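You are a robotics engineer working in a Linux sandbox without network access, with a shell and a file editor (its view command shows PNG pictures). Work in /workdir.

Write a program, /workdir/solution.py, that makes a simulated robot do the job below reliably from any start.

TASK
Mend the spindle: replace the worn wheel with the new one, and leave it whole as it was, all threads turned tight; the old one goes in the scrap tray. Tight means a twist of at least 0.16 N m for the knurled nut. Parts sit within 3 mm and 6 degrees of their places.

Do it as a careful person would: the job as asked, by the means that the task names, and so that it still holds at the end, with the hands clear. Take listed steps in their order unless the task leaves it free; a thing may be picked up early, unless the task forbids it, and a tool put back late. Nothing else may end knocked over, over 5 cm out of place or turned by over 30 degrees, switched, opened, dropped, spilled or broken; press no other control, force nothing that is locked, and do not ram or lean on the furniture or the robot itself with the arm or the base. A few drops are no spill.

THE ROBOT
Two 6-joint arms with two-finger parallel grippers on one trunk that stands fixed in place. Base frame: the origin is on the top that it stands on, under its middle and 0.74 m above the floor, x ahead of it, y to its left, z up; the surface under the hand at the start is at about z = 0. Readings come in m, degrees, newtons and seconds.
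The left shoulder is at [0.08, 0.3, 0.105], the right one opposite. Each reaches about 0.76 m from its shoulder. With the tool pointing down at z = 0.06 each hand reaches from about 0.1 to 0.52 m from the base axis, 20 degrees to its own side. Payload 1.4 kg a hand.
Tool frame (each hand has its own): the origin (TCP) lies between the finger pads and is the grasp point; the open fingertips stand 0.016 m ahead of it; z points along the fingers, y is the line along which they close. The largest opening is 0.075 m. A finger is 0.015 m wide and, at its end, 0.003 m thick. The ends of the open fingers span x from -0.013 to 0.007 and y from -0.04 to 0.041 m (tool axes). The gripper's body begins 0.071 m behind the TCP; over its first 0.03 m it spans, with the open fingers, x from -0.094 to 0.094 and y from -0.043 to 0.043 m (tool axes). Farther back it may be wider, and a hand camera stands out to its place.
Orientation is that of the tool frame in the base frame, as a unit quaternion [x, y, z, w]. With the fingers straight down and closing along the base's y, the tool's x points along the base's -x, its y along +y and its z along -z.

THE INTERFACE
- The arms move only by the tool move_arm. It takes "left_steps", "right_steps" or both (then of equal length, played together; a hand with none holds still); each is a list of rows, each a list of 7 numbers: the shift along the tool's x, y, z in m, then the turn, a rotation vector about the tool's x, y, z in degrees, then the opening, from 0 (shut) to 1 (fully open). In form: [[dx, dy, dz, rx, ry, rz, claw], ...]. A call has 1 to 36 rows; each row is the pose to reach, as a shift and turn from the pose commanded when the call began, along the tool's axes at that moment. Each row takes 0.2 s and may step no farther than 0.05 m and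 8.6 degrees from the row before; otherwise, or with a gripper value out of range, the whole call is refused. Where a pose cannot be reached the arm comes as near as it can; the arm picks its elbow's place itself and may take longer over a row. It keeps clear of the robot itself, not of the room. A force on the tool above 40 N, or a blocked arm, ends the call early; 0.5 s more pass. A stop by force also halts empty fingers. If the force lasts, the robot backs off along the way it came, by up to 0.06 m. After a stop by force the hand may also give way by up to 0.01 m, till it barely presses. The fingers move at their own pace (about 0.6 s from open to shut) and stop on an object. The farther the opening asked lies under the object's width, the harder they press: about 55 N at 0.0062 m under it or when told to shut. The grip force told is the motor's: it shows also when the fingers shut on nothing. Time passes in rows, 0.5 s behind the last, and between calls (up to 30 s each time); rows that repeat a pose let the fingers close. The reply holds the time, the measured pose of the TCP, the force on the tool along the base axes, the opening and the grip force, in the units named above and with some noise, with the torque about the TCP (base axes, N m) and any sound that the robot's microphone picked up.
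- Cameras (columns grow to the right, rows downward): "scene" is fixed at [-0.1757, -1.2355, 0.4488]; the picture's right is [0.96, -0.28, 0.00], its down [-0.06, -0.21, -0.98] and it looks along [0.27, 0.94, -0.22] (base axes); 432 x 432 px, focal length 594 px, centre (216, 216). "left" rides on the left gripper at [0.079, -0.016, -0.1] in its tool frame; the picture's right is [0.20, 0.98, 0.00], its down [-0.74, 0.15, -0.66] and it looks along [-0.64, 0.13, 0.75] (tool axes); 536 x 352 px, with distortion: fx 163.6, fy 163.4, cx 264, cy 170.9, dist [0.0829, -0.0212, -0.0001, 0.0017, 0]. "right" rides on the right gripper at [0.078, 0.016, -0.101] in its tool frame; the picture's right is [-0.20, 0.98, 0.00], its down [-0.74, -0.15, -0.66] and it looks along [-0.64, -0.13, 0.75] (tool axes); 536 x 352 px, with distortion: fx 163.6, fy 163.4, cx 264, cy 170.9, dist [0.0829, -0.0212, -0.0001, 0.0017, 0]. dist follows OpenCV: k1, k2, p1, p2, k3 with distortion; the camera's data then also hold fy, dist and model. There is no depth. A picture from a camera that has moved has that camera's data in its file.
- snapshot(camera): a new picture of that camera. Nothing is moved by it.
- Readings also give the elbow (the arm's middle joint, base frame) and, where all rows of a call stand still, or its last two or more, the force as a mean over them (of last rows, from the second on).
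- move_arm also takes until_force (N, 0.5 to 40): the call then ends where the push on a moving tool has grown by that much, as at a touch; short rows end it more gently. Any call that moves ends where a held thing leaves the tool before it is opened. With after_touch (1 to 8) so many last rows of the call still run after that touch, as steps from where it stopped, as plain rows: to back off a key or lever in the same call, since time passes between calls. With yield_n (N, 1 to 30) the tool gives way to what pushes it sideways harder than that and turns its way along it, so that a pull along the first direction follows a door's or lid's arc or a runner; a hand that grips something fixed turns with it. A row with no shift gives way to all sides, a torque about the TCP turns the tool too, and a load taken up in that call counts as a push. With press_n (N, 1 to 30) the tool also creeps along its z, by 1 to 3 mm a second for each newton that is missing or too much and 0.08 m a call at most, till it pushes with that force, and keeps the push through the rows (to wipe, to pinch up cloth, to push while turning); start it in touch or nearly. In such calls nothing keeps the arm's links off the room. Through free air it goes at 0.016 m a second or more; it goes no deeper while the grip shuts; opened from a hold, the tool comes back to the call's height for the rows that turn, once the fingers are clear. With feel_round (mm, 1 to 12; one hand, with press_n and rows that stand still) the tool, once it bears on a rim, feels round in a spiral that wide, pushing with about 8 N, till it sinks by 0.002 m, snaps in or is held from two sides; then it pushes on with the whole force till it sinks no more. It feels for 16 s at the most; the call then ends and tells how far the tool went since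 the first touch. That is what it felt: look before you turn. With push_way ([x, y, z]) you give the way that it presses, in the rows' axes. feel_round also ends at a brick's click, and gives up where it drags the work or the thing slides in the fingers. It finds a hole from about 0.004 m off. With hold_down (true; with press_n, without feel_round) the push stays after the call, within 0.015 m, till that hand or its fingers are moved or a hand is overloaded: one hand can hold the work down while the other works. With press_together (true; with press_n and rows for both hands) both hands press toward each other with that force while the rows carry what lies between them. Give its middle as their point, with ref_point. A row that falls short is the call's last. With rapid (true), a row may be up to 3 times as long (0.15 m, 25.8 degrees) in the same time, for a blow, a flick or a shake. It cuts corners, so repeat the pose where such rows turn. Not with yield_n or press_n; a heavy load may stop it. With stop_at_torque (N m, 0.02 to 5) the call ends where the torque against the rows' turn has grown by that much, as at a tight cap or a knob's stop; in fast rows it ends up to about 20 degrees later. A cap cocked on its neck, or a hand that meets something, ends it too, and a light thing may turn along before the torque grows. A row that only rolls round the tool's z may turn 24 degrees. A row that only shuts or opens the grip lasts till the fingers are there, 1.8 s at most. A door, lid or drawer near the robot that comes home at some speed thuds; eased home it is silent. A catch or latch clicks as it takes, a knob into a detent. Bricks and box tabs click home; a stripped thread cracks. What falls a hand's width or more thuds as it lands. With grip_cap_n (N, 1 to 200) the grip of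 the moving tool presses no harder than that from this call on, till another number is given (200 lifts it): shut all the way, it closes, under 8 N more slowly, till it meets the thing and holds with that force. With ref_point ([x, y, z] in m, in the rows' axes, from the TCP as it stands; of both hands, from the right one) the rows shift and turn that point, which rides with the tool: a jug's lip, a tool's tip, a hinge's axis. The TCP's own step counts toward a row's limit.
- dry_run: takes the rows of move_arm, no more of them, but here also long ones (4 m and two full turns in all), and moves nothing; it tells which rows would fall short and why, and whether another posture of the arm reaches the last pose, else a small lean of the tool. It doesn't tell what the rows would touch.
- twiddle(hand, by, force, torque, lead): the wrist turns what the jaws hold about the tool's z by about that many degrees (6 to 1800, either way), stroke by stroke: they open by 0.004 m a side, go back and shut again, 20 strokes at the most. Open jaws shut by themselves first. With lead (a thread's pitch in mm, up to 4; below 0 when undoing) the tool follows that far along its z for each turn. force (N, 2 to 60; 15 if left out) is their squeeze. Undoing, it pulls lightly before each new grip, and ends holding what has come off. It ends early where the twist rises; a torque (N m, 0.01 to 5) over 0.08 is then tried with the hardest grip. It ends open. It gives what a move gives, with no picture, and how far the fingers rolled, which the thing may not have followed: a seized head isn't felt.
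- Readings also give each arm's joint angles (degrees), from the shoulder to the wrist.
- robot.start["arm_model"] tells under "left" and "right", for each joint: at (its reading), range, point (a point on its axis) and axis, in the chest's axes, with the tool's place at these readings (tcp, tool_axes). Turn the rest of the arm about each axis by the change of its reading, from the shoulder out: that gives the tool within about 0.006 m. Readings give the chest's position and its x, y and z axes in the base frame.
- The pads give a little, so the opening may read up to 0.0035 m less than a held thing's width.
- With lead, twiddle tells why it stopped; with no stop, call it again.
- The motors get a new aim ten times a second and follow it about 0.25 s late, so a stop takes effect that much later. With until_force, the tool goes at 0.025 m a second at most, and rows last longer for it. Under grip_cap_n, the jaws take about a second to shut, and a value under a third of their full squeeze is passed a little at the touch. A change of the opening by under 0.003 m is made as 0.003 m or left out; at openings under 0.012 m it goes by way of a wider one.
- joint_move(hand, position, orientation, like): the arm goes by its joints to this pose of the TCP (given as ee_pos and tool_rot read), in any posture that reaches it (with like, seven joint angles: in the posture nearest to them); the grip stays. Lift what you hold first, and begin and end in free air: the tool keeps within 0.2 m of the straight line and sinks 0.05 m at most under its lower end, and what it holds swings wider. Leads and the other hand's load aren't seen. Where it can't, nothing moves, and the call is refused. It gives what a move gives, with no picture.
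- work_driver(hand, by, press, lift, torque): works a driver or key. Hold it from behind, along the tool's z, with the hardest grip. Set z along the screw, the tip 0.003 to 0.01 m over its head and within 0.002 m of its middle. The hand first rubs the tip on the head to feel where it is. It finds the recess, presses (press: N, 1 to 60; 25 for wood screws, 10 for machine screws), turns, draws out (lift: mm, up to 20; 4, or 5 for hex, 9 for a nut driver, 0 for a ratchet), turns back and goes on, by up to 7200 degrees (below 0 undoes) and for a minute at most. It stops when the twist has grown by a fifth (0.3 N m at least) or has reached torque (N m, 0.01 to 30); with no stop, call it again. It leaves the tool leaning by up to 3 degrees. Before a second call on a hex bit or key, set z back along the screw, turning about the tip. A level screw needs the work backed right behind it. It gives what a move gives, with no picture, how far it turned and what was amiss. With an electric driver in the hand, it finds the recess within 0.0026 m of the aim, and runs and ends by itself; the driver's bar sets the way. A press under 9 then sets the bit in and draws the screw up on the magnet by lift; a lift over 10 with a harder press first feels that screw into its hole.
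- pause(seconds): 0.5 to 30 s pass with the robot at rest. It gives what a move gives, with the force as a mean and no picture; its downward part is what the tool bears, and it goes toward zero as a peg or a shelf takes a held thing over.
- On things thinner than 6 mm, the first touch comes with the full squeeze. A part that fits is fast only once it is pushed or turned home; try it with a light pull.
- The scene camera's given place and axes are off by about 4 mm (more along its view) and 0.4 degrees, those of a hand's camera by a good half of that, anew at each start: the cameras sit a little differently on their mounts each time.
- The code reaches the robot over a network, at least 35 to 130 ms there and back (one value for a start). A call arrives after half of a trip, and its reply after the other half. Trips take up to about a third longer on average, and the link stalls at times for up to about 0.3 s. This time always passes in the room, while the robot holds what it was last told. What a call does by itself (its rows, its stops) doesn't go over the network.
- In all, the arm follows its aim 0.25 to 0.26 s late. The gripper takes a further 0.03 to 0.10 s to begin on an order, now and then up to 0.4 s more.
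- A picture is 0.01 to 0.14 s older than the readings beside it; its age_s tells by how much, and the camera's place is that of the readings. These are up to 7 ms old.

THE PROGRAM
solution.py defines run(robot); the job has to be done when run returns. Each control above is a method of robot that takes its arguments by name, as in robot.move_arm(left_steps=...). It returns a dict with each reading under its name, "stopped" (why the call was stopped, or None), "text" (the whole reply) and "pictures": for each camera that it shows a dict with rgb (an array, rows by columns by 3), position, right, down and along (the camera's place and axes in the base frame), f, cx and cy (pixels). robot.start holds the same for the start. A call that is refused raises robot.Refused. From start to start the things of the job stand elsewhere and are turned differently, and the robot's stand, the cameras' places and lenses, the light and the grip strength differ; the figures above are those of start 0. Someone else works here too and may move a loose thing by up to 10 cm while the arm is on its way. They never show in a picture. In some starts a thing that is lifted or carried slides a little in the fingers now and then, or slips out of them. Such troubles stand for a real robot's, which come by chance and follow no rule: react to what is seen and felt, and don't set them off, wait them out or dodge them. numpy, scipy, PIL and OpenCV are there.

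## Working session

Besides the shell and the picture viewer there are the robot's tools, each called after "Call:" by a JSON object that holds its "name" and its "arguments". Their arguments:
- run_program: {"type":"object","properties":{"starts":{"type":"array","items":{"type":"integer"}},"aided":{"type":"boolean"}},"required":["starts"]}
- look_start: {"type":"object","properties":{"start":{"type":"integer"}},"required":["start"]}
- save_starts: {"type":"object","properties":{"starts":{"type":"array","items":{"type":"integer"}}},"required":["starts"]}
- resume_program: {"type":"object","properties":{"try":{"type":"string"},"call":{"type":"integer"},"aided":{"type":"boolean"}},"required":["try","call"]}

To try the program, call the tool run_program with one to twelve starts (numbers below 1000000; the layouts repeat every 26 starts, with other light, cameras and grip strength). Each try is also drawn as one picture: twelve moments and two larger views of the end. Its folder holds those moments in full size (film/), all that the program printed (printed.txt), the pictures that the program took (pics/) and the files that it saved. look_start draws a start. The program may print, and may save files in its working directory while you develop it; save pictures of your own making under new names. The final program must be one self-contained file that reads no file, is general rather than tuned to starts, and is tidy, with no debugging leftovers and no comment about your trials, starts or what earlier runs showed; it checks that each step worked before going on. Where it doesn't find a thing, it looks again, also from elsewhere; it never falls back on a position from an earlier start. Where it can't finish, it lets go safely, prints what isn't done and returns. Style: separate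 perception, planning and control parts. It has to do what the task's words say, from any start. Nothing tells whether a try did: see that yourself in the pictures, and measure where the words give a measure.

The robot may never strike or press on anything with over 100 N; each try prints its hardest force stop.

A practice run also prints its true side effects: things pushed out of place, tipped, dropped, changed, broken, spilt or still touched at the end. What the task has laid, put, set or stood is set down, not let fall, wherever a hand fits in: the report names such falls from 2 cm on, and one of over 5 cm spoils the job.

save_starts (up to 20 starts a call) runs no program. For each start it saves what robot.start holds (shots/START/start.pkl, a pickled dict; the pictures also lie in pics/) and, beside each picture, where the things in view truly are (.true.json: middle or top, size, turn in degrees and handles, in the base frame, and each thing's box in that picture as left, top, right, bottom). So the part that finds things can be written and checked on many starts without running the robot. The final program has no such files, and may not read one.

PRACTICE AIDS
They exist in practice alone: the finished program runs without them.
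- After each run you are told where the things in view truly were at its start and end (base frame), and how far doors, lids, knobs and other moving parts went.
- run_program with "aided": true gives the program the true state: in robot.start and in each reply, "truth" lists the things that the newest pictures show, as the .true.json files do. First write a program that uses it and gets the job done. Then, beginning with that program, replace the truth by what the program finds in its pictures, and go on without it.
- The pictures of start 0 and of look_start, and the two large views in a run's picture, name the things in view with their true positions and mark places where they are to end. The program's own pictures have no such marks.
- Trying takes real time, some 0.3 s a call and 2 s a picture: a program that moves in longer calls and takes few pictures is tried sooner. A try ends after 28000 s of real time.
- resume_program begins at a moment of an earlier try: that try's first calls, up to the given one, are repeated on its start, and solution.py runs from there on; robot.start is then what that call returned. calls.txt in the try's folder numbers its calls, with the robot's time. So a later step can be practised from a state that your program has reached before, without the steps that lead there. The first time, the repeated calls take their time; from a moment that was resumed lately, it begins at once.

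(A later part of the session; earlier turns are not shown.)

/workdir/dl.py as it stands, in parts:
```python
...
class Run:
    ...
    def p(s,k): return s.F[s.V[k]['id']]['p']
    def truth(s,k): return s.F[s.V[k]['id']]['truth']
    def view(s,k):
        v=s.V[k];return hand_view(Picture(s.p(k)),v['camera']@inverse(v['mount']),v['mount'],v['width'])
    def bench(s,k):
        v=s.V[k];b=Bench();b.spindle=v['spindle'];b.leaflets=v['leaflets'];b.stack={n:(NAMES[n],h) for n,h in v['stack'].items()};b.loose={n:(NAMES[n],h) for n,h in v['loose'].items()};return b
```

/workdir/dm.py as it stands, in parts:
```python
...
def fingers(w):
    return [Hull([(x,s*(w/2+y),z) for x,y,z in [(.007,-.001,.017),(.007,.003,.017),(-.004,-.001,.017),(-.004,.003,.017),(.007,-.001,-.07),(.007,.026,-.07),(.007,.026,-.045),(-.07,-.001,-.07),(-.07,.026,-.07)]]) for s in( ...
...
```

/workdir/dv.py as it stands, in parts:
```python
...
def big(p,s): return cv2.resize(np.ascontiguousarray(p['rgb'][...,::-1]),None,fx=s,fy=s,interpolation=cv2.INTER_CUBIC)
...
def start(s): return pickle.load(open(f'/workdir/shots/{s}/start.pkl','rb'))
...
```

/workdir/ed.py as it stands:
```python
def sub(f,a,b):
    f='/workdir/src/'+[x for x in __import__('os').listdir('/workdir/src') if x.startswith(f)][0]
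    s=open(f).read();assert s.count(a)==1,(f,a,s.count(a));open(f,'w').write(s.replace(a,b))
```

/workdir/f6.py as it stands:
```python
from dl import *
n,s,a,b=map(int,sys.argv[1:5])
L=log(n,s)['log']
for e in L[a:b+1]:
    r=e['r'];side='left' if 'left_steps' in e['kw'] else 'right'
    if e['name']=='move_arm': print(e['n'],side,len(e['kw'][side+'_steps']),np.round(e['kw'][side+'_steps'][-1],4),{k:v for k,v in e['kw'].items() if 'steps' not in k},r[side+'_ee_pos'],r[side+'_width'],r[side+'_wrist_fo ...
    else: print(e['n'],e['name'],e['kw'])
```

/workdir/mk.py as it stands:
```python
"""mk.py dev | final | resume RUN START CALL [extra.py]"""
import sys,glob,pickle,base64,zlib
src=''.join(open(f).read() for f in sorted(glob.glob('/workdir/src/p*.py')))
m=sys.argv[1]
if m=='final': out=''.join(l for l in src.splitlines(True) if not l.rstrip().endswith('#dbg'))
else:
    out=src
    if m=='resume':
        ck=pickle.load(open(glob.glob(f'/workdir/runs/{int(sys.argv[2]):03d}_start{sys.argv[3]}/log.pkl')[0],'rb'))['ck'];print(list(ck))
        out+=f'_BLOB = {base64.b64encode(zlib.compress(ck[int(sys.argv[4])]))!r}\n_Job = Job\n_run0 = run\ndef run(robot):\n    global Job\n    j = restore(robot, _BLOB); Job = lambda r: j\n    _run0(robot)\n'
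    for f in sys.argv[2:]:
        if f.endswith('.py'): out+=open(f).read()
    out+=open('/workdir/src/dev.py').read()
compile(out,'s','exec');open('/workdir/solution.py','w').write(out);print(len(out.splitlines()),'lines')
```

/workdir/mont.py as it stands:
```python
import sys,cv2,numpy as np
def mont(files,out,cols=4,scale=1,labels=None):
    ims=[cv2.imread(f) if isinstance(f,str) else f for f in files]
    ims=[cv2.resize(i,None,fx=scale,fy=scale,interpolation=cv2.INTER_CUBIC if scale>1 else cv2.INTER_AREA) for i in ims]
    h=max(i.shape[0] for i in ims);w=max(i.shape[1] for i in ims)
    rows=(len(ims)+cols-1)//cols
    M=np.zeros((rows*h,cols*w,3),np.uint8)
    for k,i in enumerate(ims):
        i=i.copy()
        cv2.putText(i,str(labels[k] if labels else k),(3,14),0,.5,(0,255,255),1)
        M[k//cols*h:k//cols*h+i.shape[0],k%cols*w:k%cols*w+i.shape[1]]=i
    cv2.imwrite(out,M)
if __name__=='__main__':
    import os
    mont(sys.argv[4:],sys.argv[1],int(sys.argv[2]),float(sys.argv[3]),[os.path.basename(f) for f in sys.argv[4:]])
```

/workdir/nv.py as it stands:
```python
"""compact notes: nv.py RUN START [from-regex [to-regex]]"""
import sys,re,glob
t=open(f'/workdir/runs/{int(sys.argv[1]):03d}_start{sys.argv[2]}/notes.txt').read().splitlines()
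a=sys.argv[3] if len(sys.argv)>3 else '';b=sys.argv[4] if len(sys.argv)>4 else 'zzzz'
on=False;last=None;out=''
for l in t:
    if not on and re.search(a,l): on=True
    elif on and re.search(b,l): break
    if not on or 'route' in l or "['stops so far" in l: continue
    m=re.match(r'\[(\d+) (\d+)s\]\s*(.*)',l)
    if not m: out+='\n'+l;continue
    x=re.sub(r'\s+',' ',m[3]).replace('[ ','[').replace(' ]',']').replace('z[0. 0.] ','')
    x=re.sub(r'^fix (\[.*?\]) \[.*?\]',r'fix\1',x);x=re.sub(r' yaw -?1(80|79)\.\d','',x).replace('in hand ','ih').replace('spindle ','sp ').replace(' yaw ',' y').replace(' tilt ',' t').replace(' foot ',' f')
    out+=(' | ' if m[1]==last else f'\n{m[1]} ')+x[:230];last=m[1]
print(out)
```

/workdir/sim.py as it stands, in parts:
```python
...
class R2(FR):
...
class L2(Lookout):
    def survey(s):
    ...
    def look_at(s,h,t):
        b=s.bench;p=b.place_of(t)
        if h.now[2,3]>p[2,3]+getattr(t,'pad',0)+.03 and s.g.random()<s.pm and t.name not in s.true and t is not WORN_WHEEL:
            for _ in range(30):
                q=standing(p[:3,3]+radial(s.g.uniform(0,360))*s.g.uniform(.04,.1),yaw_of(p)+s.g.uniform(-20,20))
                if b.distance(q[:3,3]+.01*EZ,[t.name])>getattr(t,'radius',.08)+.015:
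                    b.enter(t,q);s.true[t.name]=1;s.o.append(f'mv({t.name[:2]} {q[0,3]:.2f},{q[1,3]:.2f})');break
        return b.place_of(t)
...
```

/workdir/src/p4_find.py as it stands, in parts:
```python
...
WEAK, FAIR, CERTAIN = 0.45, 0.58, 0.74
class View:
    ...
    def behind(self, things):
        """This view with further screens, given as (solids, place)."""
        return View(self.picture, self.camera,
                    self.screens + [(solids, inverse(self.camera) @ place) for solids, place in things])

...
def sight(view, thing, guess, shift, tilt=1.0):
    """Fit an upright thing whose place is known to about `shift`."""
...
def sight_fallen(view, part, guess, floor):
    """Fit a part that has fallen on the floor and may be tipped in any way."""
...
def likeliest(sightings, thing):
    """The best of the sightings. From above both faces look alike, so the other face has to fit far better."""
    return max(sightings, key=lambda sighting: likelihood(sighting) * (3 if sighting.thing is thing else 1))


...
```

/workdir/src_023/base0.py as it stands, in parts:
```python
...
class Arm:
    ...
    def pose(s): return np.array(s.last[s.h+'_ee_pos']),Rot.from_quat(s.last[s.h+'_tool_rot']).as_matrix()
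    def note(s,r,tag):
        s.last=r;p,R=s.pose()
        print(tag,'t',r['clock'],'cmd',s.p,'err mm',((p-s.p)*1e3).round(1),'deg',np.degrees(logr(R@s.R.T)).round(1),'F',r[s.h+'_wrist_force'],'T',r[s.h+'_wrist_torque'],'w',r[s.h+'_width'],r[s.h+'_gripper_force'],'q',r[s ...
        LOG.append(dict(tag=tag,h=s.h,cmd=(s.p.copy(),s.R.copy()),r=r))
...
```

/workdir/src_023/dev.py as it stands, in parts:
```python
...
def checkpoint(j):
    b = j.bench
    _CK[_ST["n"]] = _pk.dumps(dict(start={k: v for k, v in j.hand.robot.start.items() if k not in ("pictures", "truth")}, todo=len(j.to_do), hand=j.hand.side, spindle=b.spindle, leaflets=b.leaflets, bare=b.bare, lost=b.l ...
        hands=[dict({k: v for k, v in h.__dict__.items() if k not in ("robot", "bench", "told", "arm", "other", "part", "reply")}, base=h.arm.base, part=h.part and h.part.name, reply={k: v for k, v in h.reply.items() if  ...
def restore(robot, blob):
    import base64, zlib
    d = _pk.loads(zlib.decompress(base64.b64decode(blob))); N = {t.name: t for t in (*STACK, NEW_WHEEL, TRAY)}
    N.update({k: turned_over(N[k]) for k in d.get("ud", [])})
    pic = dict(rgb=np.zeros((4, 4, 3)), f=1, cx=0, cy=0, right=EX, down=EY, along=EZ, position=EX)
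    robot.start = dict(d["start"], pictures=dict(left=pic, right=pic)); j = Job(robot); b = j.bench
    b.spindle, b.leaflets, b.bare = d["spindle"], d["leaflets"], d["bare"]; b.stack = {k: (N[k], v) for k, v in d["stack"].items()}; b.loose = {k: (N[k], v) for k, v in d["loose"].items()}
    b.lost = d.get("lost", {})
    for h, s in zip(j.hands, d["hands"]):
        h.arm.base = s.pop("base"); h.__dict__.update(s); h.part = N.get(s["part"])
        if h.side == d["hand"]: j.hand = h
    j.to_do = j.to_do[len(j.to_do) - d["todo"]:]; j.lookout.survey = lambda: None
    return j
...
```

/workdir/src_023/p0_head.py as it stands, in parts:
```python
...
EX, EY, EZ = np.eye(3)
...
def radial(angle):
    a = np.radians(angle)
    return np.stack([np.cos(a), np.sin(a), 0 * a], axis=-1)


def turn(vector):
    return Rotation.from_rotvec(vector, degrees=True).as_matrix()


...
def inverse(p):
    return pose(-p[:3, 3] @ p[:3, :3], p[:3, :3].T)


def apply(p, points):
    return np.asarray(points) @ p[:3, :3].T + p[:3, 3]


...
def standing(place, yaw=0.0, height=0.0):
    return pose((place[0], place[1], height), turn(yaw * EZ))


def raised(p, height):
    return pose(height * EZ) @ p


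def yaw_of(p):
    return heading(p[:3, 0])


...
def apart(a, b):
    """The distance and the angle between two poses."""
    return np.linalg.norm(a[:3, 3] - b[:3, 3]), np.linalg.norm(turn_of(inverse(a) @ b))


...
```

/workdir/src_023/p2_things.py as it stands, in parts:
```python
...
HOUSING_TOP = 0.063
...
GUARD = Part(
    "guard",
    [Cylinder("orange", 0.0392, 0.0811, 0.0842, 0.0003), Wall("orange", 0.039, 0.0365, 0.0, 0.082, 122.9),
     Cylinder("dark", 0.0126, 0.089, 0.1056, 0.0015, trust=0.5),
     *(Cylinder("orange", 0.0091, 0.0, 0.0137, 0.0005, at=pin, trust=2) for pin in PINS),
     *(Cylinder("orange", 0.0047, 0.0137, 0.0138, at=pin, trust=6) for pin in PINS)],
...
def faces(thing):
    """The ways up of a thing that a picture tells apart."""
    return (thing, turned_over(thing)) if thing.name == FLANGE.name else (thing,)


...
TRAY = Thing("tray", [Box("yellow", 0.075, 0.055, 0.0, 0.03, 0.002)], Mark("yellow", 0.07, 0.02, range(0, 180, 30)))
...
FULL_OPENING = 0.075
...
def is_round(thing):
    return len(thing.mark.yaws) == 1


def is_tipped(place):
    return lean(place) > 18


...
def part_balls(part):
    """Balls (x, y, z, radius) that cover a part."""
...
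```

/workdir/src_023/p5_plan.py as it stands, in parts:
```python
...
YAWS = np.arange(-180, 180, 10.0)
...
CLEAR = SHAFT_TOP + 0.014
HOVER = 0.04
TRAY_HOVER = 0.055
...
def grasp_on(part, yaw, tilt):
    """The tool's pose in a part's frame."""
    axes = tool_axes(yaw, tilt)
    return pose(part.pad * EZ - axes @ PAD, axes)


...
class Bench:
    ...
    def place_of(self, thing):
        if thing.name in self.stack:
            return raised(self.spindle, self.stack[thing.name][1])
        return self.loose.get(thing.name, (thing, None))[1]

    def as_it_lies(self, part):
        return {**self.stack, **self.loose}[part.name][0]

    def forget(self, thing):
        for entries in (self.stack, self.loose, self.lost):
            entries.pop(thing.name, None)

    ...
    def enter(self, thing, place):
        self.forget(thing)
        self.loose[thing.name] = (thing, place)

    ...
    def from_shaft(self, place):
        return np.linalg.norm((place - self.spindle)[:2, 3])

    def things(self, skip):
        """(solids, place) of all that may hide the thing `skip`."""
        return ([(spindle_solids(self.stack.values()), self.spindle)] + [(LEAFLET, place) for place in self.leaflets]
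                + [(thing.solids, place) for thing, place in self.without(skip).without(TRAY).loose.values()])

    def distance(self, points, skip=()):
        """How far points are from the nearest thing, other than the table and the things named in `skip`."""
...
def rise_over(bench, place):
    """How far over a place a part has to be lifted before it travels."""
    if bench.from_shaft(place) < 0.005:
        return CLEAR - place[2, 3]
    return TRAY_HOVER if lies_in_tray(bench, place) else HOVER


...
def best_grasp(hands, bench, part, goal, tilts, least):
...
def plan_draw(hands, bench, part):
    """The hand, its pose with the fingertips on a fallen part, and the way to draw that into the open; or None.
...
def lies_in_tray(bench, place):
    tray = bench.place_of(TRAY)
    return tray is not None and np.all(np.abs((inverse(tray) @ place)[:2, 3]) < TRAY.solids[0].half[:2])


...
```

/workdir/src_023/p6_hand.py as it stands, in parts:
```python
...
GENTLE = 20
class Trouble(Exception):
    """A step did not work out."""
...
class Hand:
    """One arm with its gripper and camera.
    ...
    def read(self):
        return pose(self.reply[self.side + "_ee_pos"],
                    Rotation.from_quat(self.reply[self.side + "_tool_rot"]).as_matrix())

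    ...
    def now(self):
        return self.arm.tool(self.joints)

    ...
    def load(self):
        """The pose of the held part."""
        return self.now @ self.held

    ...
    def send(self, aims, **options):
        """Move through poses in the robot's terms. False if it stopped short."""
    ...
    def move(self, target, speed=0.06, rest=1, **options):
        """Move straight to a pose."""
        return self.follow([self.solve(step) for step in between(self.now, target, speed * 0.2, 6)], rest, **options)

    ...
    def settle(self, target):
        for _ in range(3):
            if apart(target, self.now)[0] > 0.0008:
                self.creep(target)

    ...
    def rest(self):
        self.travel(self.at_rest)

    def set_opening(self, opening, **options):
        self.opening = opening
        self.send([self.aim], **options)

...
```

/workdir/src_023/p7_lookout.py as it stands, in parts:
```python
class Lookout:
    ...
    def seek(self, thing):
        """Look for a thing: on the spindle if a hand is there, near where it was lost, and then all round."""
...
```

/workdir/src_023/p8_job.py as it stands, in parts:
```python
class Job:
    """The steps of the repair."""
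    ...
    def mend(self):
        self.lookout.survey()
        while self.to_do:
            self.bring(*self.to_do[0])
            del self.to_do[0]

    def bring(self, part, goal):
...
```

```bash
cd /workdir && python3 - <<'EOF'
from ed import sub
sub('p0','''def lean(p):''','''def turned_to(p, yaw):
    """The pose turned about its own z axis to that yaw."""
    return p @ standing((0, 0), yaw - yaw_of(p))


def lean(p):''')
sub('p2','''    """Where a fingertip from above bears on a round part that lies there."""
    middle = apply(place, part.height / 2 * EZ)
    return middle + EZ / max(np.linalg.norm(place[:2, 2]) / part.radius, 2 * abs(place[2, 2]) / part.height)''',
'''    """Where a fingertip from above bears on a part that lies there."""
    radius, half = part.solids[0].radius, part.mark.height / 2
    return apply(place, half * EZ) + EZ / max(np.linalg.norm(place[:2, 2]) / radius, abs(place[2, 2]) / half)''')
sub('p4','size, found = min(part.radius, 0.04), []','size, found = part.solids[0].radius, []')
sub('p5','''TURNING_TILTS = (-32, 38)
''','''TURNING_TILTS = (-32, 38)
RIGHTING_TILTS = (60, 45, -30, 75, -42, 30)
''')
sub('p5','''    def enter(self, thing, place):
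        self.forget(thing)
''','''    def enter(self, thing, place):
        self.forget(thing)
        if is_round(thing) and not is_tipped(place):
            place = standing(apply(place, thing.pad * EZ), yaw_of(place), place[2, 3])
''')
sub('p5','''    skip = (part.name, TRAY.name) if lies_in_tray(hand.bench, place) else (part.name,)
    for k, yaw in enumerate(yaws):
        tool = standing(place[:3, 3], yaw, place[2, 3]) @ grasp
''','''    skip = [part.name] * (not is_tipped(place)) + [TRAY.name] * bool(lies_in_tray(hand.bench, place))
    for k, yaw in enumerate(yaws):
        tool = turned_to(place, yaw) @ grasp
''')
sub('p5','np.linspace(0, rise, 3)]','(0, 0.02, max(0.03, rise / 2), rise)]')
sub('p5','skip, floor=-0.03)','skip, floor=0.0 if part is GUARD else -0.03)')
sub('p5','tool = standing(place[:3, 3], yaws[scores.argmax()], place[2, 3]) @ grasp','tool = turned_to(place, yaws[scores.argmax()]) @ grasp')
sub('p5','tool = standing(place[:3, 3], YAWS[scores.argmax()], place[2, 3]) @ grasp','tool = turned_to(place, YAWS[scores.argmax()]) @ grasp')
sub('p5','''    if is_tipped(bench.place_of(part)):
        return None
''','''    if is_tipped(bench.place_of(part)):
        return best_grasp(hands, bench, part, "table", RIGHTING_TILTS, least=-9) if part is GUARD else None
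''')
sub('p5','''    if bench.from_shaft(place) < 0.005:
        return CLEAR - place[2, 3]
''','''    if place[2, 3] > HOUSING_TOP - 0.01:
        return CLEAR - (HOUSING_TOP if is_tipped(place) else place[2, 3])
''')
sub('p6','''        yaw = yaw_of(place) if part is GUARD else yaw_of(tool) + 180
        twin.part, twin.held = part, inverse(tool) @ standing(place[:3, 3], yaw, place[2, 3])
''','''        twin.part, twin.held = part, inverse(tool) @ (place if part is GUARD else turned_to(place, yaw_of(tool) + 180))
''')
sub('p6','''                self.aim = self.read
                return False
        return True
''','''                self.stay_here()
                return False
        return True

    def stay_here(self):
        """After a stop the commanded pose, from which all rows count, is not known exactly; command it anew."""
        self.aim = self.read
        with suppress(self.robot.Refused):
            self.reply = self.robot.joint_move(
                hand=self.side, position=self.reply[self.side + "_ee_pos"],
                orientation=self.reply[self.side + "_tool_rot"], like=self.reply[self.side + "_joint angles"])
            note("  resync", apart(self.aim, self.read), self.width)  #dbg
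''')
sub('p6','''        if self.part is not None and self.width < self.part.width / 3:
            name, self.part = self.part.name, None
            self.bench.lost[name] = self.load[:3, 3]
''','''        if self.gripped is not None and self.width < 0.6 * self.gripped.width:
            name, self.gripped, self.part = self.gripped.name, None, None
            self.bench.lost[name] = self.now[:3, 3]
''')
sub('p6','self.part = self.held = self.other = None','self.gripped = self.part = self.held = self.other = None')
sub('p6','''            raise Trouble(f"the fingers missed the {part.name}")
''','''            raise Trouble(f"the fingers missed the {part.name}")
        self.gripped = part
''')
sub('p6','''        self.opening = opening
        self.send([self.aim], **options)''','''        self.opening, self.gripped = opening, None
        self.send([self.aim], **options)''')
sub('p6','''as far as the camera has shown.
''','''as far as the camera has shown.
    `gripped` is the part between the fingers. Once it moves with the hand it is also `part`, in the pose `held`.
''')
sub('p7','if is_round(thing) and all(sighting.support','if thing is not TRAY and all(sighting.support')
sub('p7','''        sightings = [sight(view.behind(bench.things(thing)), face, guess, 0.006) for face in faces(thing)]
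        best = likeliest(sightings, thing)
''','''        if thing is GUARD and (lean(place) > 3 or place[2, 3] > 0.02):
            sightings = [sight_fallen(view.behind(bench.things(thing)), thing, place, guess[2, 3])]
        else:
            sightings = [sight(view.behind(bench.things(thing)), face, guess, 0.006) for face in faces(thing)]
        best = likeliest(sightings, thing)
''')
sub('p7','else FAIR) and not is_tipped(place):','else FAIR) and is_tipped(best.place) == is_tipped(place):')
sub('p7','''        hand.other.rest()
        for azimuth''','''        hand.other.rest()
        if hand.part is None:
            hand.opening = FULL_OPENING
        for azimuth''')
sub('p8','return (self.lookout.look_at(hand, part) - place)[:3, 3]','return apply(self.lookout.look_at(hand, part) - place, part.pad * EZ)')
sub('p8','''        plan = plan_draw(self.hands, self.bench, part) if is_round(part) and part.name in self.bench.loose else None
''','''        plan = plan_draw(self.hands, self.bench, part) if part.name in self.bench.loose else None
''')
EOF
cat sim.py; cat rs.py
```

```text
"""planner-only rehearsal of the whole Job: sim.py SEED STARTS..."""
from t9 import *
import traceback
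def checkpoint(j): pass
class R2(FR):
    class Refused(Exception): pass
    def move_arm(s,**k):
        r=FR.move_arm(s,**k)
        for h in s.job.hands:
            if h.side+'_steps' in k:
                if h.opening==0: r[h.side+'_width']=s.w
                if h.part: s.top=max(s.top,h.load[2,3]);s.carry+=len(k[h.side+'_steps'])
        return r
class L2(Lookout):
    def survey(s):
        b=s.bench;T=s.T;g=s.g;sh=pose([*(g.normal(size=2)*[.008,.004]+[.004,0]),0])
        tp=lambda n,d=90:sh@standing(T[n]['centre'],T[n]['yaw']+d)
        b.spindle=tp('wheel guard');b.leaflets=[tp('leaflet')@pose([-.0965+g.normal()*.005,0,0])];b.loose={'tray':(TRAY,tp('scrap tray',0)),'new wheel':(NEW_WHEEL,tp('new wheel'))}
        b.bare=(b.distance(TABLE+.002*EZ)>.012)&(TABLE[...,0]>.1)&(TABLE[...,0]<.56)&(abs(TABLE[...,1]-b.spindle[1,3])<.48)
        loc=apply(inverse(b.leaflets[0]),TABLE);b.bare&=~((loc[...,0]>0)&(abs(loc[...,1])<.24))
        for h in s.hands:
            h.arm.base=h.arm.base+sh[:3,3]+g.normal(size=3)*[.007,.007,.002];h.offset=h.usual_offset=g.normal(size=6)*[.7,.7,1,1.7,1.5,1.5]
            h.move(pose(h.now[:3,3]*[1,1,0]+[-.02,0,.22],tool_axes(h.joints[0],25)))
        for h in s.hands: h.rest()
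        s.true={}
    def look(s,h): pass
    def look_at_spindle(s,h,without=None): pass
    def height_on_spindle(s,h,p): return p.seat
    def look_at(s,h,t):
        b=s.bench;p=b.place_of(t)
        if h.now[2,3]>p[2,3]+getattr(t,'pad',0)+.03 and s.g.random()<s.pm and t.name not in s.true and t is not WORN_WHEEL:
            for _ in range(30):
                q=standing(p[:3,3]+radial(s.g.uniform(0,360))*s.g.uniform(.04,.1),yaw_of(p)+s.g.uniform(-20,20))
                if b.distance(q[:3,3]+.01*EZ,[t.name])>getattr(t,'radius',.08)+.015:
                    b.enter(t,q);s.true[t.name]=1;s.o.append(f'mv({t.name[:2]} {q[0,3]:.2f},{q[1,3]:.2f})');break
        return b.place_of(t)
def one(s,seed,pm):
    r=R2(start(s));r.top=r.carry=0;j=r.job=Job(r);l=j.lookout=L2(r,j.hands,j.bench);l.T=truth(s);l.g=np.random.default_rng([s,seed]);l.pm=pm;o=l.o=[];t0=time.time()
    def grip(h,part,force=200): r.w=part.width;h.set_opening(0.);o.append(part.name[:2]+h.side[0].upper()+f"{h.clearance([h.joints],h.tool_balls(part.gap),[part.name],-.03)[0]*1e3:.0f}")
    Hand.grip=grip;Hand.touch_down=lambda h,t:h.move(t)
    def uns(): lo,hi,_=j.stroke_ends();o.append(f'n{hi-lo:.0f}');j.swing(hi,.13);grip(j.hand,NUT)
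    def scr(): lo,hi,_=j.stroke_ends();o.append(f'n{hi-lo:.0f}');j.hand.let_go(NUT);j.swing(hi,.12)
    j.unscrew,j.screw_down=uns,scr
    j.line_up=lambda f:None;j.slide_down=lambda f:j.hand.move(f(j.hand.part.seat))
    globals_=Job.mend.__globals__;globals_['print']=lambda x:o.append('<'+x[14:]+'>');globals_['checkpoint']=lambda j:None;globals_['covered_table']=lambda v,r:r&False
    try: j.mend();j.withdraw();res='ok'
    except Trouble as e: res='FAIL '+str(e)
    except Exception: res=' '.join(traceback.format_exc().split())[-200:]
    o=[x for i,x in enumerate(o) if not i or x!=o[i-1]]
    builtins.print(s,res,' '.join(o),f'top{r.top:.2f} c{r.carry} {time.time()-t0:.0f}s',flush=True);return j
if __name__=='__main__':
    for s in sys.argv[3:]: one(int(s),int(sys.argv[1]),float(sys.argv[2]))
from t9 import *
def checkpoint(j): pass
def restored(n,s,k):
    ck=log(n,s)['ck'];d=pickle.loads(ck[list(ck)[k]]);N=NAMES
    pic=dict(rgb=np.zeros((4,4,3)),f=1,cx=0,cy=0,right=EX,down=EY,along=EZ,position=EX)
    r=FR(dict(d['start'],pictures=dict(left=pic,right=pic)));j=Job(r);b=j.bench
    b.spindle,b.leaflets,b.bare=d['spindle'],d['leaflets'],d['bare'];b.stack={k:(N[k],v) for k,v in d['stack'].items()};b.loose={k:(N[k],v) for k,v in d['loose'].items()}
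    b.lost=d.get("lost",{})
    for h,x in zip(j.hands,d['hands']):
        h.arm.base=x.pop('base');h.__dict__.update(x);h.part=N.get(x['part']);r.r.update({k:v for k,v in h.reply.items() if k.startswith(h.side)});h.aim=h.read
        if h.side==d['hand']: j.hand=h
    return j
def why(h,q,on,skip=(),floor=0):
    tool,links=h.arm.balls([q],on);B=np.concatenate([tool,links[:,:9]],1)[0];b=h.bench;p=B[:,:3]
    pl=LEAFLET[0].planes;other=np.concatenate(h.other.arm.balls(h.other.at_rest,h.other.tool_balls()),axis=1)[0]
    d=dict(trunk=from_trunk(p),leaf=np.min([np.max(apply(inverse(l),p)@pl[:,:3].T+pl[:,3],-1) for l in b.leaflets],0),all=b.distance(p,skip),other=from_balls(p,other)-.02,floor=p[:,2]-floor)
    own=4*(from_balls(tool[...,:3],links[:,5:])-tool[...,3]-.012)
    return {k:(int((v-B[:,3]).min()*1e3),int((v-B[:,3]).argmin())) for k,v in d.items()},int(own.min()*1e3),round(float(h.slack(q)),1)
```

```bash
cd /workdir && cat t9.py | head -30; cat > simg.py <<'EOF'
"""planner-only rehearsal with a tipped guard: simg.py SEED STARTS..."""
from sim import *
def oneg(s,seed):
    r=R2(start(s));r.top=r.carry=0;j=r.job=Job(r);l=j.lookout=L2(r,j.hands,j.bench);l.T=truth(s);g=l.g=np.random.default_rng([s,seed]);l.pm=0;o=l.o=[];t0=time.time();b=j.bench
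    def grip(h,part,force=200): r.w=part.width;h.set_opening(0.);o.append(h.side[0].upper()+'%.0f'%-np.degrees(np.arcsin((inverse(h.now)@b.place_of(part))[0,2])))
    Hand.grip=grip;Hand.touch_down=lambda h,t:h.move(t)
    def drag(h,tool,way): h.move(tool);h.move(pose(way)@tool);b.enter(GUARD,pose(.6*way)@b.place_of(GUARD));o.append('drag')
    Hand.drag=drag;l.miss=lambda *a:None
    G=Job.mend.__globals__;G['print']=lambda x:o.append('<'+x[9:]+'>');G['covered_table']=lambda v,r:r&False
    def ck(j):
        if sum('<' in x for x in o)>1: raise KeyboardInterrupt
    G['checkpoint']=ck
    l.survey();kind=g.choice(['stack','table','table','back']);way=g.uniform(-180,180)
    for _ in range(999):
        if kind=='stack': P=pose(b.spindle[:3,3]+.102*EZ+.024*radial(way),turn((way+180)*EZ)@turn(-88*EY)@turn(g.normal()*12*EZ))
        else: P=pose(b.spindle[:3,3]+[g.uniform(-.08,.2),g.uniform(-.38,.38),.03 if kind=='table' else .039],turn((way+180)*EZ)@(turn(-76*EY) if kind=='table' else turn(-90*EY)@turn(180*EZ)))
        P=P@pose(-.053*EZ);B=part_balls(GUARD);B=np.vstack([B,[0,0,.097,.013]])
        if kind=='stack' or (b.distance(apply(P,B[:,:3]),['guard'])-B[:,3]).min()>0: break
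    b.enter(GUARD,P)
    try: j.bring(GUARD,'table');res='ok'
    except (Trouble,KeyboardInterrupt) as e: res='FAIL '+str(e)
    except Exception: res=' '.join(traceback.format_exc().split())[-300:]
    builtins.print(s,kind,apply(P,.097*EZ).round(2),round(way),'knobgap %.0f'%(1e3*b.distance(apply(P,.097*EZ),['guard'])),res,' '.join(o),f'{time.time()-t0:.0f}s',flush=True);return j
if __name__=='__main__':
    for s in sys.argv[2:]: oneg(int(s),int(sys.argv[1]))
EOF
export OMP_NUM_THREADS=1; timeout 500 python3 simg.py 1 $(seq 0 12) > o1 2>&1 & timeout 500 python3 simg.py 1 $(seq 13 25) > o2 2>&1; wait; cat o1 o2 | cut -c1-250
```

```text
from dl import *
import builtins
import os;VERB[0]=int(os.environ.get("V",0))
class FR:
    def __init__(s,st): s.start=st;s.r=dict(st);s.rows=0
    def move_arm(s,**k):
        for h in('left','right'):
            if h+'_steps' in k:
                r=k[h+'_steps'][-1];s.rows+=len(k[h+'_steps']);T=pose(s.r[h+'_ee_pos'],Rotation.from_quat(s.r[h+'_tool_rot']).as_matrix())@pose(r[:3],turn(r[3:6]))
                s.r={**s.r,h+'_ee_pos':T[:3,3],h+'_tool_rot':Rotation.from_matrix(T[:3,:3]).as_quat(),h+'_width':r[6]*.075,'stopped':None,'text':''}
        return s.r
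def setup(s):
    T=truth(s);r=FR(start(s));b=Bench();hs=[Hand(r,x,b) for x in('left','right')];hs[0].other,hs[1].other=hs[1],hs[0];b.arms=[h.arm for h in hs]
    tp=lambda n,d=90:standing(T[n]['centre'],T[n]['yaw']+d)
    b.spindle=tp('wheel guard');b.leaflets=[tp('leaflet')@pose([-.0965,0,0])];b.loose={'tray':(TRAY,tp('scrap tray',0)),'new wheel':(NEW_WHEEL,tp('new wheel'))}
    b.bare=(b.distance(TABLE+.002*EZ)>.005)&(TABLE[...,0]>.06)
    for h in hs: h.move(pose(h.now[:3,3]*[1,1,0]+[-.02,0,.22],tool_axes(h.joints[0],25)))
    for h in hs: h.rest()
    return r,b,hs
if __name__=='__main__':
  for s in map(int,sys.argv[1:]):
    r,b,hs=setup(s);o=[];t0=time.time()
    for part,goal in((GUARD,'table'),(NUT,'table'),(FLANGE,'table'),(WORN_WHEEL,'tray'),(NEW_WHEEL,'spindle'),(FLANGE,'spindle'),(NUT,'spindle'),(GUARD,'spindle')):
      try:
        p=plan_grasp(hs,b,part,goal)
        if p is None: o.append(part.name+' NO GRASP');break
        h,tool=p;h.other.rest();pl=b.place_of(part);rise=max(CLEAR-pl[2,3],HOVER) if part.name in b.stack else HOVER
        h.opening=part.gap;h.travel(raised(tool,rise));g=h.clearance([h.solve(tool)],h.tool_balls(),[part.name],-.03)[0]
        txt=f"{part.name[:2]} {h.side[0]} t{180-lean(tool):.0f} r{h.solve(tool)[5]:.0f} g{g*1e3:.0f}"
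        if part is NUT: txt+=f' n{len(stroke_yaws(h,b))}'
0 stack [ 0.27 -0.2   0.1 ] -24 knobgap 41 ok R75 3s
1 table [ 0.25 -0.36  0.04] 100 knobgap 62 ok R60 2s
2 table [ 0.27 -0.31  0.04] -155 knobgap 89 ok R-42 1s
3 table [ 0.21 -0.39  0.04] 29 knobgap 40 ok R60 2s
4 back [ 0.13 -0.26  0.04] -175 knobgap 25 FAIL  <no hand gets at the guard.> <no hand gets at the guard.> 1s
5 stack [ 0.23 -0.01  0.1 ] 74 knobgap 23 ok L-30 4s
6 table [ 0.28 -0.1   0.04] 39 knobgap 58 ok R75 3s
7 table [ 0.36 -0.5   0.04] -153 knobgap 168 ok R-30 1s
8 table [ 0.21 -0.48  0.04] -102 knobgap 129 ok R60 1s
9 table [ 0.33 -0.39  0.04] -59 knobgap 40 ok R60 1s
10 table [ 0.18 -0.13  0.04] 42 knobgap 78 ok R60 2s
11 back [0.36 0.32 0.04] 19 knobgap 116 ok L75 2s
12 table [ 0.33 -0.42  0.04] 71 knobgap 99 ok R75 1s
13 back [ 0.28 -0.23  0.04] 153 knobgap 14 FAIL  <no hand gets at the guard.> <no hand gets at the guard.> 1s
14 back [0.36 0.11 0.04] -147 knobgap 44 ok L60 1s
15 table [ 0.41 -0.39  0.04] -12 knobgap 81 ok R75 1s
16 table [0.1  0.09 0.04] -84 knobgap 39 ok L75 2s
17 back [0.27 0.14 0.04] 93 knobgap 25 ok L60 2s
18 back [ 0.21 -0.19  0.04] 95 knobgap 38 ok L-30 46s
19 back [ 0.41 -0.06  0.04] -7 knobgap 15 FAIL  <no hand gets at the guard.> <no hand gets at the guard.> 0s
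20 table [ 0.38 -0.39  0.04] -14 knobgap 239 ok R75 1s
21 stack [ 0.24 -0.01  0.1 ] 61 knobgap 25 ok L-30 2s
22 back [0.28 0.09 0.04] 107 knobgap 42 ok L-30 2s
23 back [ 0.13 -0.51  0.04] -141 knobgap 104 ok R60 2s
24 stack [ 0.22 -0.11  0.1 ] 69 knobgap 23 ok L-30 1s
25 table [0.25 0.48 0.04] 49 knobgap 100 ok L60 2s
```

```bash
cd /workdir && python3 - <<'EOF'
s=open('src/dev.py').read()
s=s.replace('"other", "part", "reply")','"other", "part", "gripped", "reply")').replace('h.part = N.get(s["part"])','h.gripped = h.part = N.get(s["part"])')
open('src/dev.py','w').write(s)
EOF
cat x_one.py; python3 mk.py resume 23 62 34 x_one.py; sed -n 33,36p runs/023_start62/calls.txt | cut -c1-150
```

```text
def _one(s): s.bring(*s.to_do[0])
_Job.mend = _one
[24, 34, 88, 141, 194, 247, 300, 353, 406, 459, 512, 565]
2112 lines
33 69.0 s move_arm
34 70.0 s move_arm
35 70.1 s snapshot
36 70.4 s snapshot
```

Call:
{"name": "resume_program", "arguments": {"try": "023_start62", "call": 34, "aided": true}}

```text
start 62: the program ran to its end; ended at 210 s after 39 calls; force stops 0; side effects: none; picture: runs/024_start62/film.png
truly, at the start (base frame, m): new wheel middle [0.27, -0.081, 0.016], turned -167.0 degrees; wheel flange middle [0.2, 0.08, 0.113], turned -90.0 degrees; wheel guard middle [0.2, 0.08, 0.117], turned -90.0 degrees; knurled nut middle [0.2, 0.08, 0.127], turned -90.0 degrees; worn wheel middle [0.2, 0.08, 0.09], turned -90.0 degrees; scrap top [0.24, 0.309, 0.004], turned -72.0 degrees; scrap tray middle [0.24, 0.309, 0.015], turned -72.0 degrees; leaflet middle [0.459, 0.146, 0.133], turned -94.0 degrees; die spring middle [0.245, -0.515, 0.015], turned -90.0 degrees; guide pillar middle [0.099, -0.445, 0.053], turned -90.0 degrees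; guide pillar middle [0.051, -0.445, 0.053], turned -90.0 degrees; white tool block middle [0.075, -0.52, 0.013], turned -90.0 degrees; lid knob middle [0.15, 0.67, 0.01], turned -90.0 degrees
truly, at the end (base frame, m): new wheel middle [0.27, -0.081, 0.016], turned -167.0 degrees; wheel flange middle [0.2, 0.08, 0.113], turned -95.0 degrees; wheel guard middle [0.356, 0.479, 0.053], turned 40.0 degrees; knurled nut middle [0.2, 0.08, 0.127], turned -90.0 degrees; worn wheel middle [0.2, 0.08, 0.09], turned -94.0 degrees; guide pillar middle [0.099, -0.445, 0.053], turned -90.0 degrees; punch middle [0.099, -0.49, 0.034], turned -90.0 degrees; guide pillar middle [0.051, -0.445, 0.053], turned -90.0 degrees; die bush middle [0.18, -0.5, 0.011], turned -90.0 degrees; die spring middle [0.245, -0.515, 0.015], turned -90.0 degrees; punch middle [0.051, -0.49, 0.034], turned -90.0 degrees; white tool block middle [0.075, -0.52, 0.013], turned -90.0 degrees; scrap tray middle [0.24, 0.309, 0.015], turned -72.0 degrees; lid knob middle [0.15, 0.67, 0.01], turned -90.0 degrees; leaflet middle [0.459, 0.146, 0.133], turned -94.0 degrees; spring board middle [0.035, 0.775, 0.01], turned -90.0 degrees
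Trouble: the guard does not lie as it did.
Trouble: the fingers did not get round the guard.
The new wheel is on, the nut is tight, the guard is back and the worn wheel lies in the scrap tray.
```

```bash
cd /workdir && python3 nv.py 24 62 | cut -c1-330 | head -40
```

```text
0 STEP guard table
1 sp 0.68 37 | sp 0.67 37
2 sp 0.68 37 | sp 0.67 37
4 find guard [('[240. 80.9 99.8] z[-56.2 -10.7] y87.1', 0.89, 179, '')] T[0.176, 0.075] f0.051 y-78 t89
7 look at guard [225.2 104.3 113.8] z[-55. -16.] y96.3 [(0.24, 48)] T[0.162, 0.084] f0.036 y-84 t105 | find guard [] T[0.162, 0.084] f0.036 y-84 t105 | TROUBLE the guard does not lie as it did | STEP guard table
10 find guard [('[243.8 84.6 99.5] z[-55.9 -12.2] y93.0', 0.79, 179, ''), ('[160.4 67.6 104.3] z[55.6 14.] y-75.0', 0.78, 118, '')] T[0.18, 0.077] f0.046 y-77 t88
12 look at guard [242.2 83.9 104.1] z[-55.4 -14.6] y97.5 [(0.72, 212)] T[0.181, 0.076] f0.048 y-75 t88
13 EXTRA ["stopped in row 5 (left hand): the force on the tool changed by as much as was asked; the commanded pose now lies on the row's line, as far along as the tool got"] | STOP left stopped in row 5 (left hand): the force on the tool changed by as much as was asked; the commanded pose now lies on the row's line, as far along
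14 resync (0.000994987437106615, 0.29581827577339) 0.0435 | TROUBLE the fingers did not get round the guard | STEP guard table
16 look at guard [253.5 96.8 103.9] z[-50.6 -26.9] y112.8 [(0.99, 145)] T[0.194, 0.077] f0.049 y-62 t89
18 look at guard [251.6 96. 103.8] z[-50.7 -26.7] y109.4 [(0.71, 216)] T[0.194, 0.077] f0.049 y-62 t89
20 look at guard [251. 95. 103.9] z[-50.6 -26.8] y110.7 [(0.68, 195)] T[0.194, 0.077] f0.049 y-62 t89
26 ih[(0.82, 195)] | took left 0.0248 [83. 0.9 56.7] z[-49.3 -0.9] y17.6 T[0.192, 0.076] f0.133 y-62 t88
28 ih[(0.78, 152)] | park [360. 480. 0.] z[-0. -0.] y130.0 0
34 down -0.008 [359.2 481.9 -2.4] z[0.2 -0.3] y130.2 [-0.3, 1.1, 3.9]
38 look at guard [358.9 479.9 -3.2] y129.7 [(0.91, 148)] T[0.356, 0.479] f0.0 y40 t0
39 real 199
```

```bash
cd /workdir && python3 f6.py 24 62 3 20 | cut -c1-220; cat > f11.py <<'EOF'
from dl import *
n,s=int(sys.argv[1]),int(sys.argv[2]);R=Run(n,s);ims=[]
for k in map(int,sys.argv[3:]):
    im=big(R.p(k),1).copy();cv2.putText(im,str(k),(5,20),0,.7,(0,255,255),2);ims.append(im)
while len(ims)%3: ims.append(ims[0]*0)
cv2.imwrite('v/a.png',np.vstack([np.hstack(ims[i:i+3]) for i in range(0,len(ims),3)]))
EOF
python3 f11.py 24 62 4 7 12 16 18 20
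```

```text
3 left 6 [ 0.0657 -0.005   0.0332 -1.1072  7.5555 -3.9672  1.    ] {} [0.1753, 0.1244, 0.1953] 0.0745 [0.3, -0.5, 0.3] [56.0, -16.4, 0.0, 101.6, 78.4, 88.2, -3.4] None
4 snapshot {'camera': 'left'}
5 left 18 [  0.2347   0.1772  -0.1094 -31.6599  -3.1464 -95.5674   1.    ] {} [0.2002, 0.4361, 0.2297] 0.0745 [0.1, -1.0, -0.6] [-44.8, -19.5, 0.0, 95.7, 84.1, 88.3, -3.4] None
6 right 36 [  0.3843   0.31    -0.0283   4.4399  35.3565 129.7331   0.5867] {} [0.1388, 0.0567, 0.1486] 0.044 [1.0, 0.4, 0.5] [94.0, 1.2, 0.0, 107.6, 52.5, 112.4, -97.8] None
7 snapshot {'camera': 'right'}
8 right 36 [   0.0474    0.4523   -0.1942   -4.4399  -35.3565 -129.7331    0.5867] {} [0.2004, -0.4313, 0.2251] 0.044 [0.7, -0.2, -0.7] [-45.7, -19.9, 0.0, 97.0, 83.9, 86.3, -2.5] None
9 left 17 [ 0.2051 -0.2347 -0.0344 30.9329  2.3142 90.686   1.    ] {} [0.2005, 0.1252, 0.1967] 0.0745 [0.3, -0.1, -0.4] [50.5, -14.8, 0.0, 100.4, 76.5, 88.0, -3.8] None
10 snapshot {'camera': 'left'}
11 left 20 [  0.0055  -0.0791   0.0477 -22.6578   7.591  110.911    0.5867] {} [0.143, 0.0726, 0.1546] 0.0435 [0.5, 0.9, 2.9] [101.1, -17.5, 0.0, 123.9, 63.8, 123.5, -66.0] None
12 snapshot {'camera': 'left'}
13 left 5 [-0.0175 -0.0094  0.0315 -0.0015 -0.0011 -0.      0.5867] {'until_force': 20} [0.152, 0.069, 0.1531] 0.0435 [0.6, -0.7, 0.0] [102.2, -17.6, 0.0, 128.0, 58.9, 130.5, -67.2] stopped in row 5 (left hand): the forc
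14 joint_move {'hand': 'left', 'position': [0.152, 0.069, 0.1531], 'orientation': [0.927, 0.118, 0.302, 0.187], 'like': [102.2, -17.6, 0.0, 128.0, 58.9, 130.5, -67.2]}
15 left 8 [ -0.0114   0.0025  -0.006    9.857  -20.4627  -1.0456   0.5867] {} [0.1394, 0.0657, 0.1546] 0.0435 [-0.9, -0.6, 0.3] [91.8, -17.5, 0.0, 117.5, 67.2, 105.9, -76.2] None
16 snapshot {'camera': 'left'}
17 left 9 [  0.0152   0.0111   0.0084   2.6901  20.0257 -13.115    0.5867] {} [0.1594, 0.057, 0.1518] 0.0435 [0.2, 0.4, -0.1] [95.2, -2.6, 0.0, 111.6, 71.2, 123.1, -54.5] None
18 snapshot {'camera': 'left'}
19 left 5 [-0.0194 -0.0125  0.0316  0.0112  0.0117 -0.0003  0.5867] {'until_force': 20} [0.157, 0.0561, 0.1136] 0.0435 [-0.4, -0.5, 0.9] [95.7, -0.7, 0.0, 118.7, 62.7, 123.2, -53.7] None
20 snapshot {'camera': 'left'}
```

View /workdir/v/a.png

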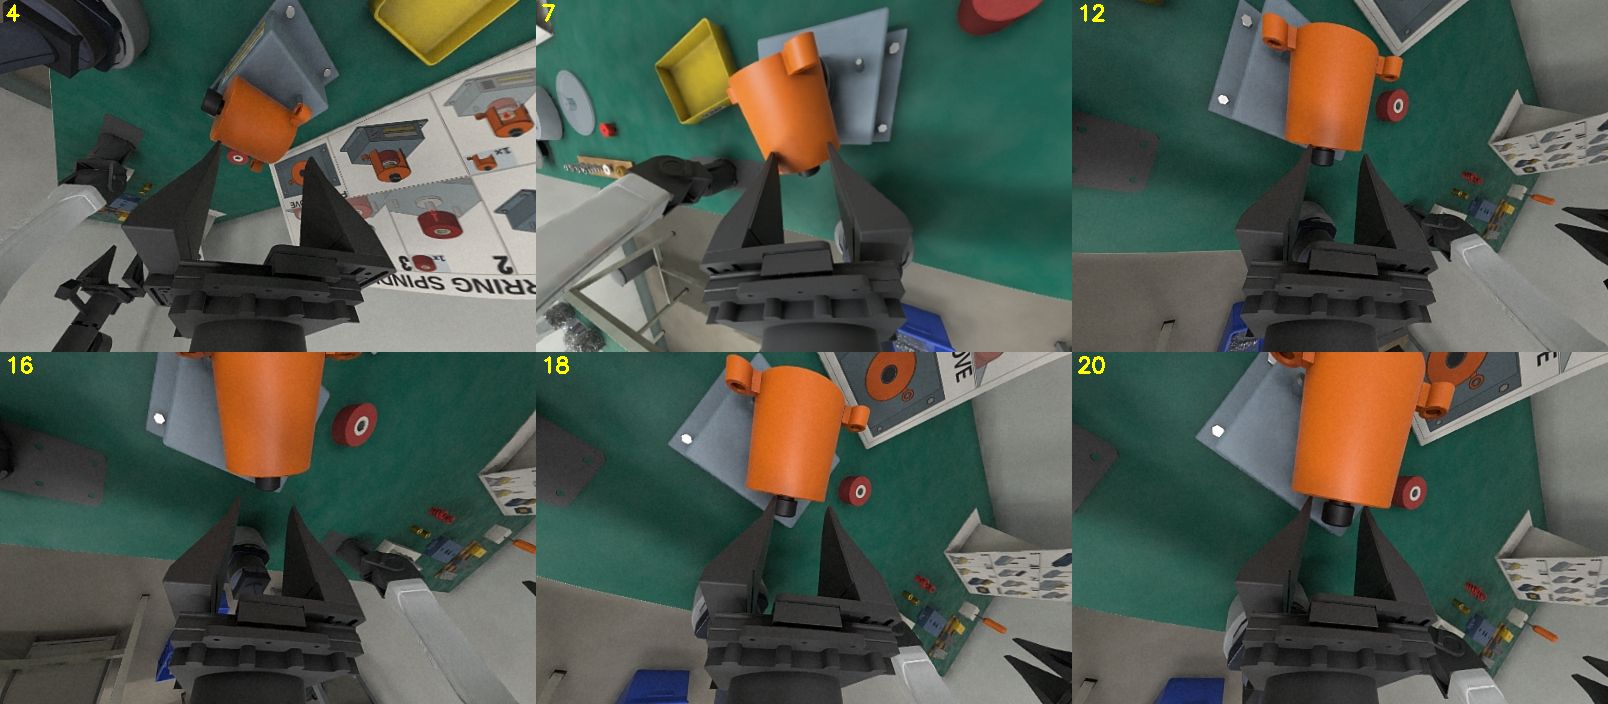

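```bash
cd /workdir && python3 - <<'EOF'
from ed import sub
sub('p5','''def rise_over(bench, place):''','''def rise_over(bench, part, place):''')
sub('p5','''    return TRAY_HOVER if lies_in_tray(bench, place) else HOVER
''','''    if part is GUARD and is_tipped(place):
        return HOVER + 0.03
    return TRAY_HOVER if lies_in_tray(bench, place) else HOVER
''')
sub('p5','yaws, rise_over(bench, place))','yaws, rise_over(bench, part, place))')
sub('p5','rise_over(hand.bench, place)','rise_over(hand.bench, hand.part, place)')
sub('p5','rise = rise_over(bench, place)','rise = rise_over(bench, part, place)')
sub('p5','''            grasp = grasp_on(part, 0, tilt)
''','''            grasp = raised(grasp_on(part, 0, tilt), 0.003 if is_tipped(place) else 0)
''')
sub('p8','rise_over(bench, place)','rise_over(bench, part, place)')
sub('p8','''            rise = max(HOVER, CLEAR + 0.02 - tool[2, 3] if part.name in self.bench.stack else 0)
''','''            on_spindle = part.name in self.bench.stack
            rise = max(HOVER, CLEAR + 0.02 - tool[2, 3]) if on_spindle else rise_over(self.bench, part, place)
''')
sub('p8','''            if not hand.move(pose(moved) @ tool, until_force=GENTLE):
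''','''            hand.settle(raised(pose(moved) @ tool, rise - 0.005), 0.002)
            if not hand.move(pose(moved) @ tool, until_force=GENTLE):
''')
sub('p6','''    def settle(self, target):
        for _ in range(3):
            if apart(target, self.now)[0] > 0.0008:''','''    def settle(self, target, within=0.0008):
        for _ in range(3):
            if apart(target, self.now)[0] > within:''')
sub('p6','within=0.0008','tolerance=0.0008');sub('p6','> within:','> tolerance:')
sub('p6','''            raise Trouble(f"the fingers missed''','''            self.bench.lost[part.name] = self.now[:3, 3]
            raise Trouble(f"the fingers missed''')
sub('p5','''    def as_it_lies(self, part):
        return {**self.stack, **self.loose}[part.name][0]''','''    def as_it_lies(self, thing):
        return {**self.stack, **self.loose}.get(thing.name, (thing, None))[0]''')
sub('p8','self.lookout.seek(thing)','self.lookout.seek(bench.as_it_lies(thing))')
EOF
python3 mk.py resume 23 62 34 x_one.py
```

```text
[24, 34, 88, 141, 194, 247, 300, 353, 406, 459, 512, 565]
2117 lines
```

Call:
{"name": "resume_program", "arguments": {"try": "023_start62", "call": 34, "aided": true}}

```text
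start 62: the program ran to its end; ended at 262 s after 58 calls; force stops 0; side effects: none; picture: runs/025_start62/film.png
truly, at the start (base frame, m): new wheel middle [0.27, -0.081, 0.016], turned -167.0 degrees; wheel flange middle [0.2, 0.08, 0.113], turned -90.0 degrees; wheel guard middle [0.2, 0.08, 0.117], turned -90.0 degrees; knurled nut middle [0.2, 0.08, 0.127], turned -90.0 degrees; worn wheel middle [0.2, 0.08, 0.09], turned -90.0 degrees; scrap top [0.24, 0.309, 0.004], turned -72.0 degrees; scrap tray middle [0.24, 0.309, 0.015], turned -72.0 degrees; leaflet middle [0.459, 0.146, 0.133], turned -94.0 degrees; die spring middle [0.245, -0.515, 0.015], turned -90.0 degrees; guide pillar middle [0.099, -0.445, 0.053], turned -90.0 degrees; guide pillar middle [0.051, -0.445, 0.053], turned -90.0 degrees; white tool block middle [0.075, -0.52, 0.013], turned -90.0 degrees; lid knob middle [0.15, 0.67, 0.01], turned -90.0 degrees
truly, at the end (base frame, m): new wheel middle [0.27, -0.081, 0.016], turned -167.0 degrees; wheel flange middle [0.2, 0.08, 0.113], turned -91.0 degrees; wheel guard middle [0.352, 0.476, 0.053], turned 40.0 degrees; knurled nut middle [0.2, 0.08, 0.127], turned -90.0 degrees; worn wheel middle [0.2, 0.08, 0.09], turned -90.0 degrees; guide pillar middle [0.099, -0.445, 0.053], turned -90.0 degrees; punch middle [0.099, -0.49, 0.034], turned -90.0 degrees; die bush middle [0.18, -0.5, 0.011], turned -90.0 degrees; guide pillar middle [0.051, -0.445, 0.053], turned -90.0 degrees; die spring middle [0.245, -0.515, 0.015], turned -90.0 degrees; punch middle [0.051, -0.49, 0.034], turned -90.0 degrees; white tool block middle [0.075, -0.52, 0.013], turned -90.0 degrees; scrap tray middle [0.24, 0.309, 0.015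], turned -72.0 degrees; lid knob middle [0.15, 0.67, 0.01], turned -90.0 degrees; leaflet middle [0.459, 0.146, 0.133], turned -94.0 degrees; spring board middle [0.035, 0.775, 0.01], turned -90.0 degrees
Trouble: the guard slipped out of the fingers.
The new wheel is on, the nut is tight, the guard is back and the worn wheel lies in the scrap tray.
```

```bash
cd /workdir && python3 nv.py 25 62 | cut -c1-250 | head -40; python3 mk.py resume 23 60 405 x_one.py
```

```text
0 STEP guard table
1 sp 0.68 37 | sp 0.68 38
2 sp 0.68 37 | sp 0.67 37
4 find guard [('[240.1 81.4 100.2] z[-56.2 -11.1] y88.5', 0.89, 176, '')] T[0.176, 0.075] f0.051 y-78 t89
7 look at guard [238.7 89.6 109.9] z[-56.2 -11.3] y100.2 [(0.83, 173)] T[0.176, 0.075] f0.051 y-78 t89
9 look at guard [238.6 90.2 107.3] z[-56. -11.7] y89.7 [(0.76, 155)] T[0.176, 0.075] f0.051 y-78 t89
13 look at guard [238.1 90.3 109.] z[-56.2 -11.1] y98.4 [(0.91, 174)] T[0.176, 0.075] f0.051 y-78 t89
18 EXTRA ['stopped in row 12 (right hand): the held thing left the tool; the commanded pose is now the measured one'] | STOP right stopped in row 12 (right hand): the held thing left the tool; the commanded pose is now the measured one 0.0018 0.3
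19 resync (0.00044721359549996766, 0.0) 0.0 | TROUBLE the guard slipped out of the fingers
20 STEP guard table
23 find guard [] T[0.201, 0.08] f0.041 y-74 t76
25 find guard [] T[0.201, 0.08] f0.041 y-74 t76
27 find guard [] T[0.201, 0.08] f0.041 y-74 t76
30 find guard [('[264.1 99.1 93.7] z[-53.4 -16.] y-20.0', 0.78, 112, '')] T[0.201, 0.08] f0.041 y-74 t76
33 look at guard [262.1 91.8 89.6] z[-52.7 -17.2] y-15.2 [(0.82, 181)] T[0.201, 0.08] f0.041 y-74 t76
35 look at guard [262.7 92.9 89.4] z[-52.5 -17.3] y-13.6 [(0.76, 180)] T[0.201, 0.08] f0.041 y-74 t76
39 look at guard [260.7 91.5 92.1] z[-52.8 -17.5] y-18.5 [(0.88, 207)] T[0.201, 0.08] f0.041 y-74 t76
45 ih[(0.89, 181)] | took left 0.0251 [85.7 1.8 56.4] z[-49.8 -1.6] y46.5 T[0.197, 0.082] f0.124 y-76 t76
47 ih[(0.84, 142)] | park [360. 480. 0.] z[-0. 0.] y130.0 0
53 down -0.008 [357.3 480.8 -2.] z[0.6 0.1] y130.3 [-2.6, 0.8, 5.0]
57 look at guard [357. 480.1 -3.] y131.3 [(0.94, 152)] T[0.352, 0.476] f0.0 y40 t0
58 real 285
[24, 34, 53, 159, 169, 187, 208, 241, 267, 383, 385, 391, 405, 449, 494, 539, 584, 629, 674, 719, 764]
2117 lines
```

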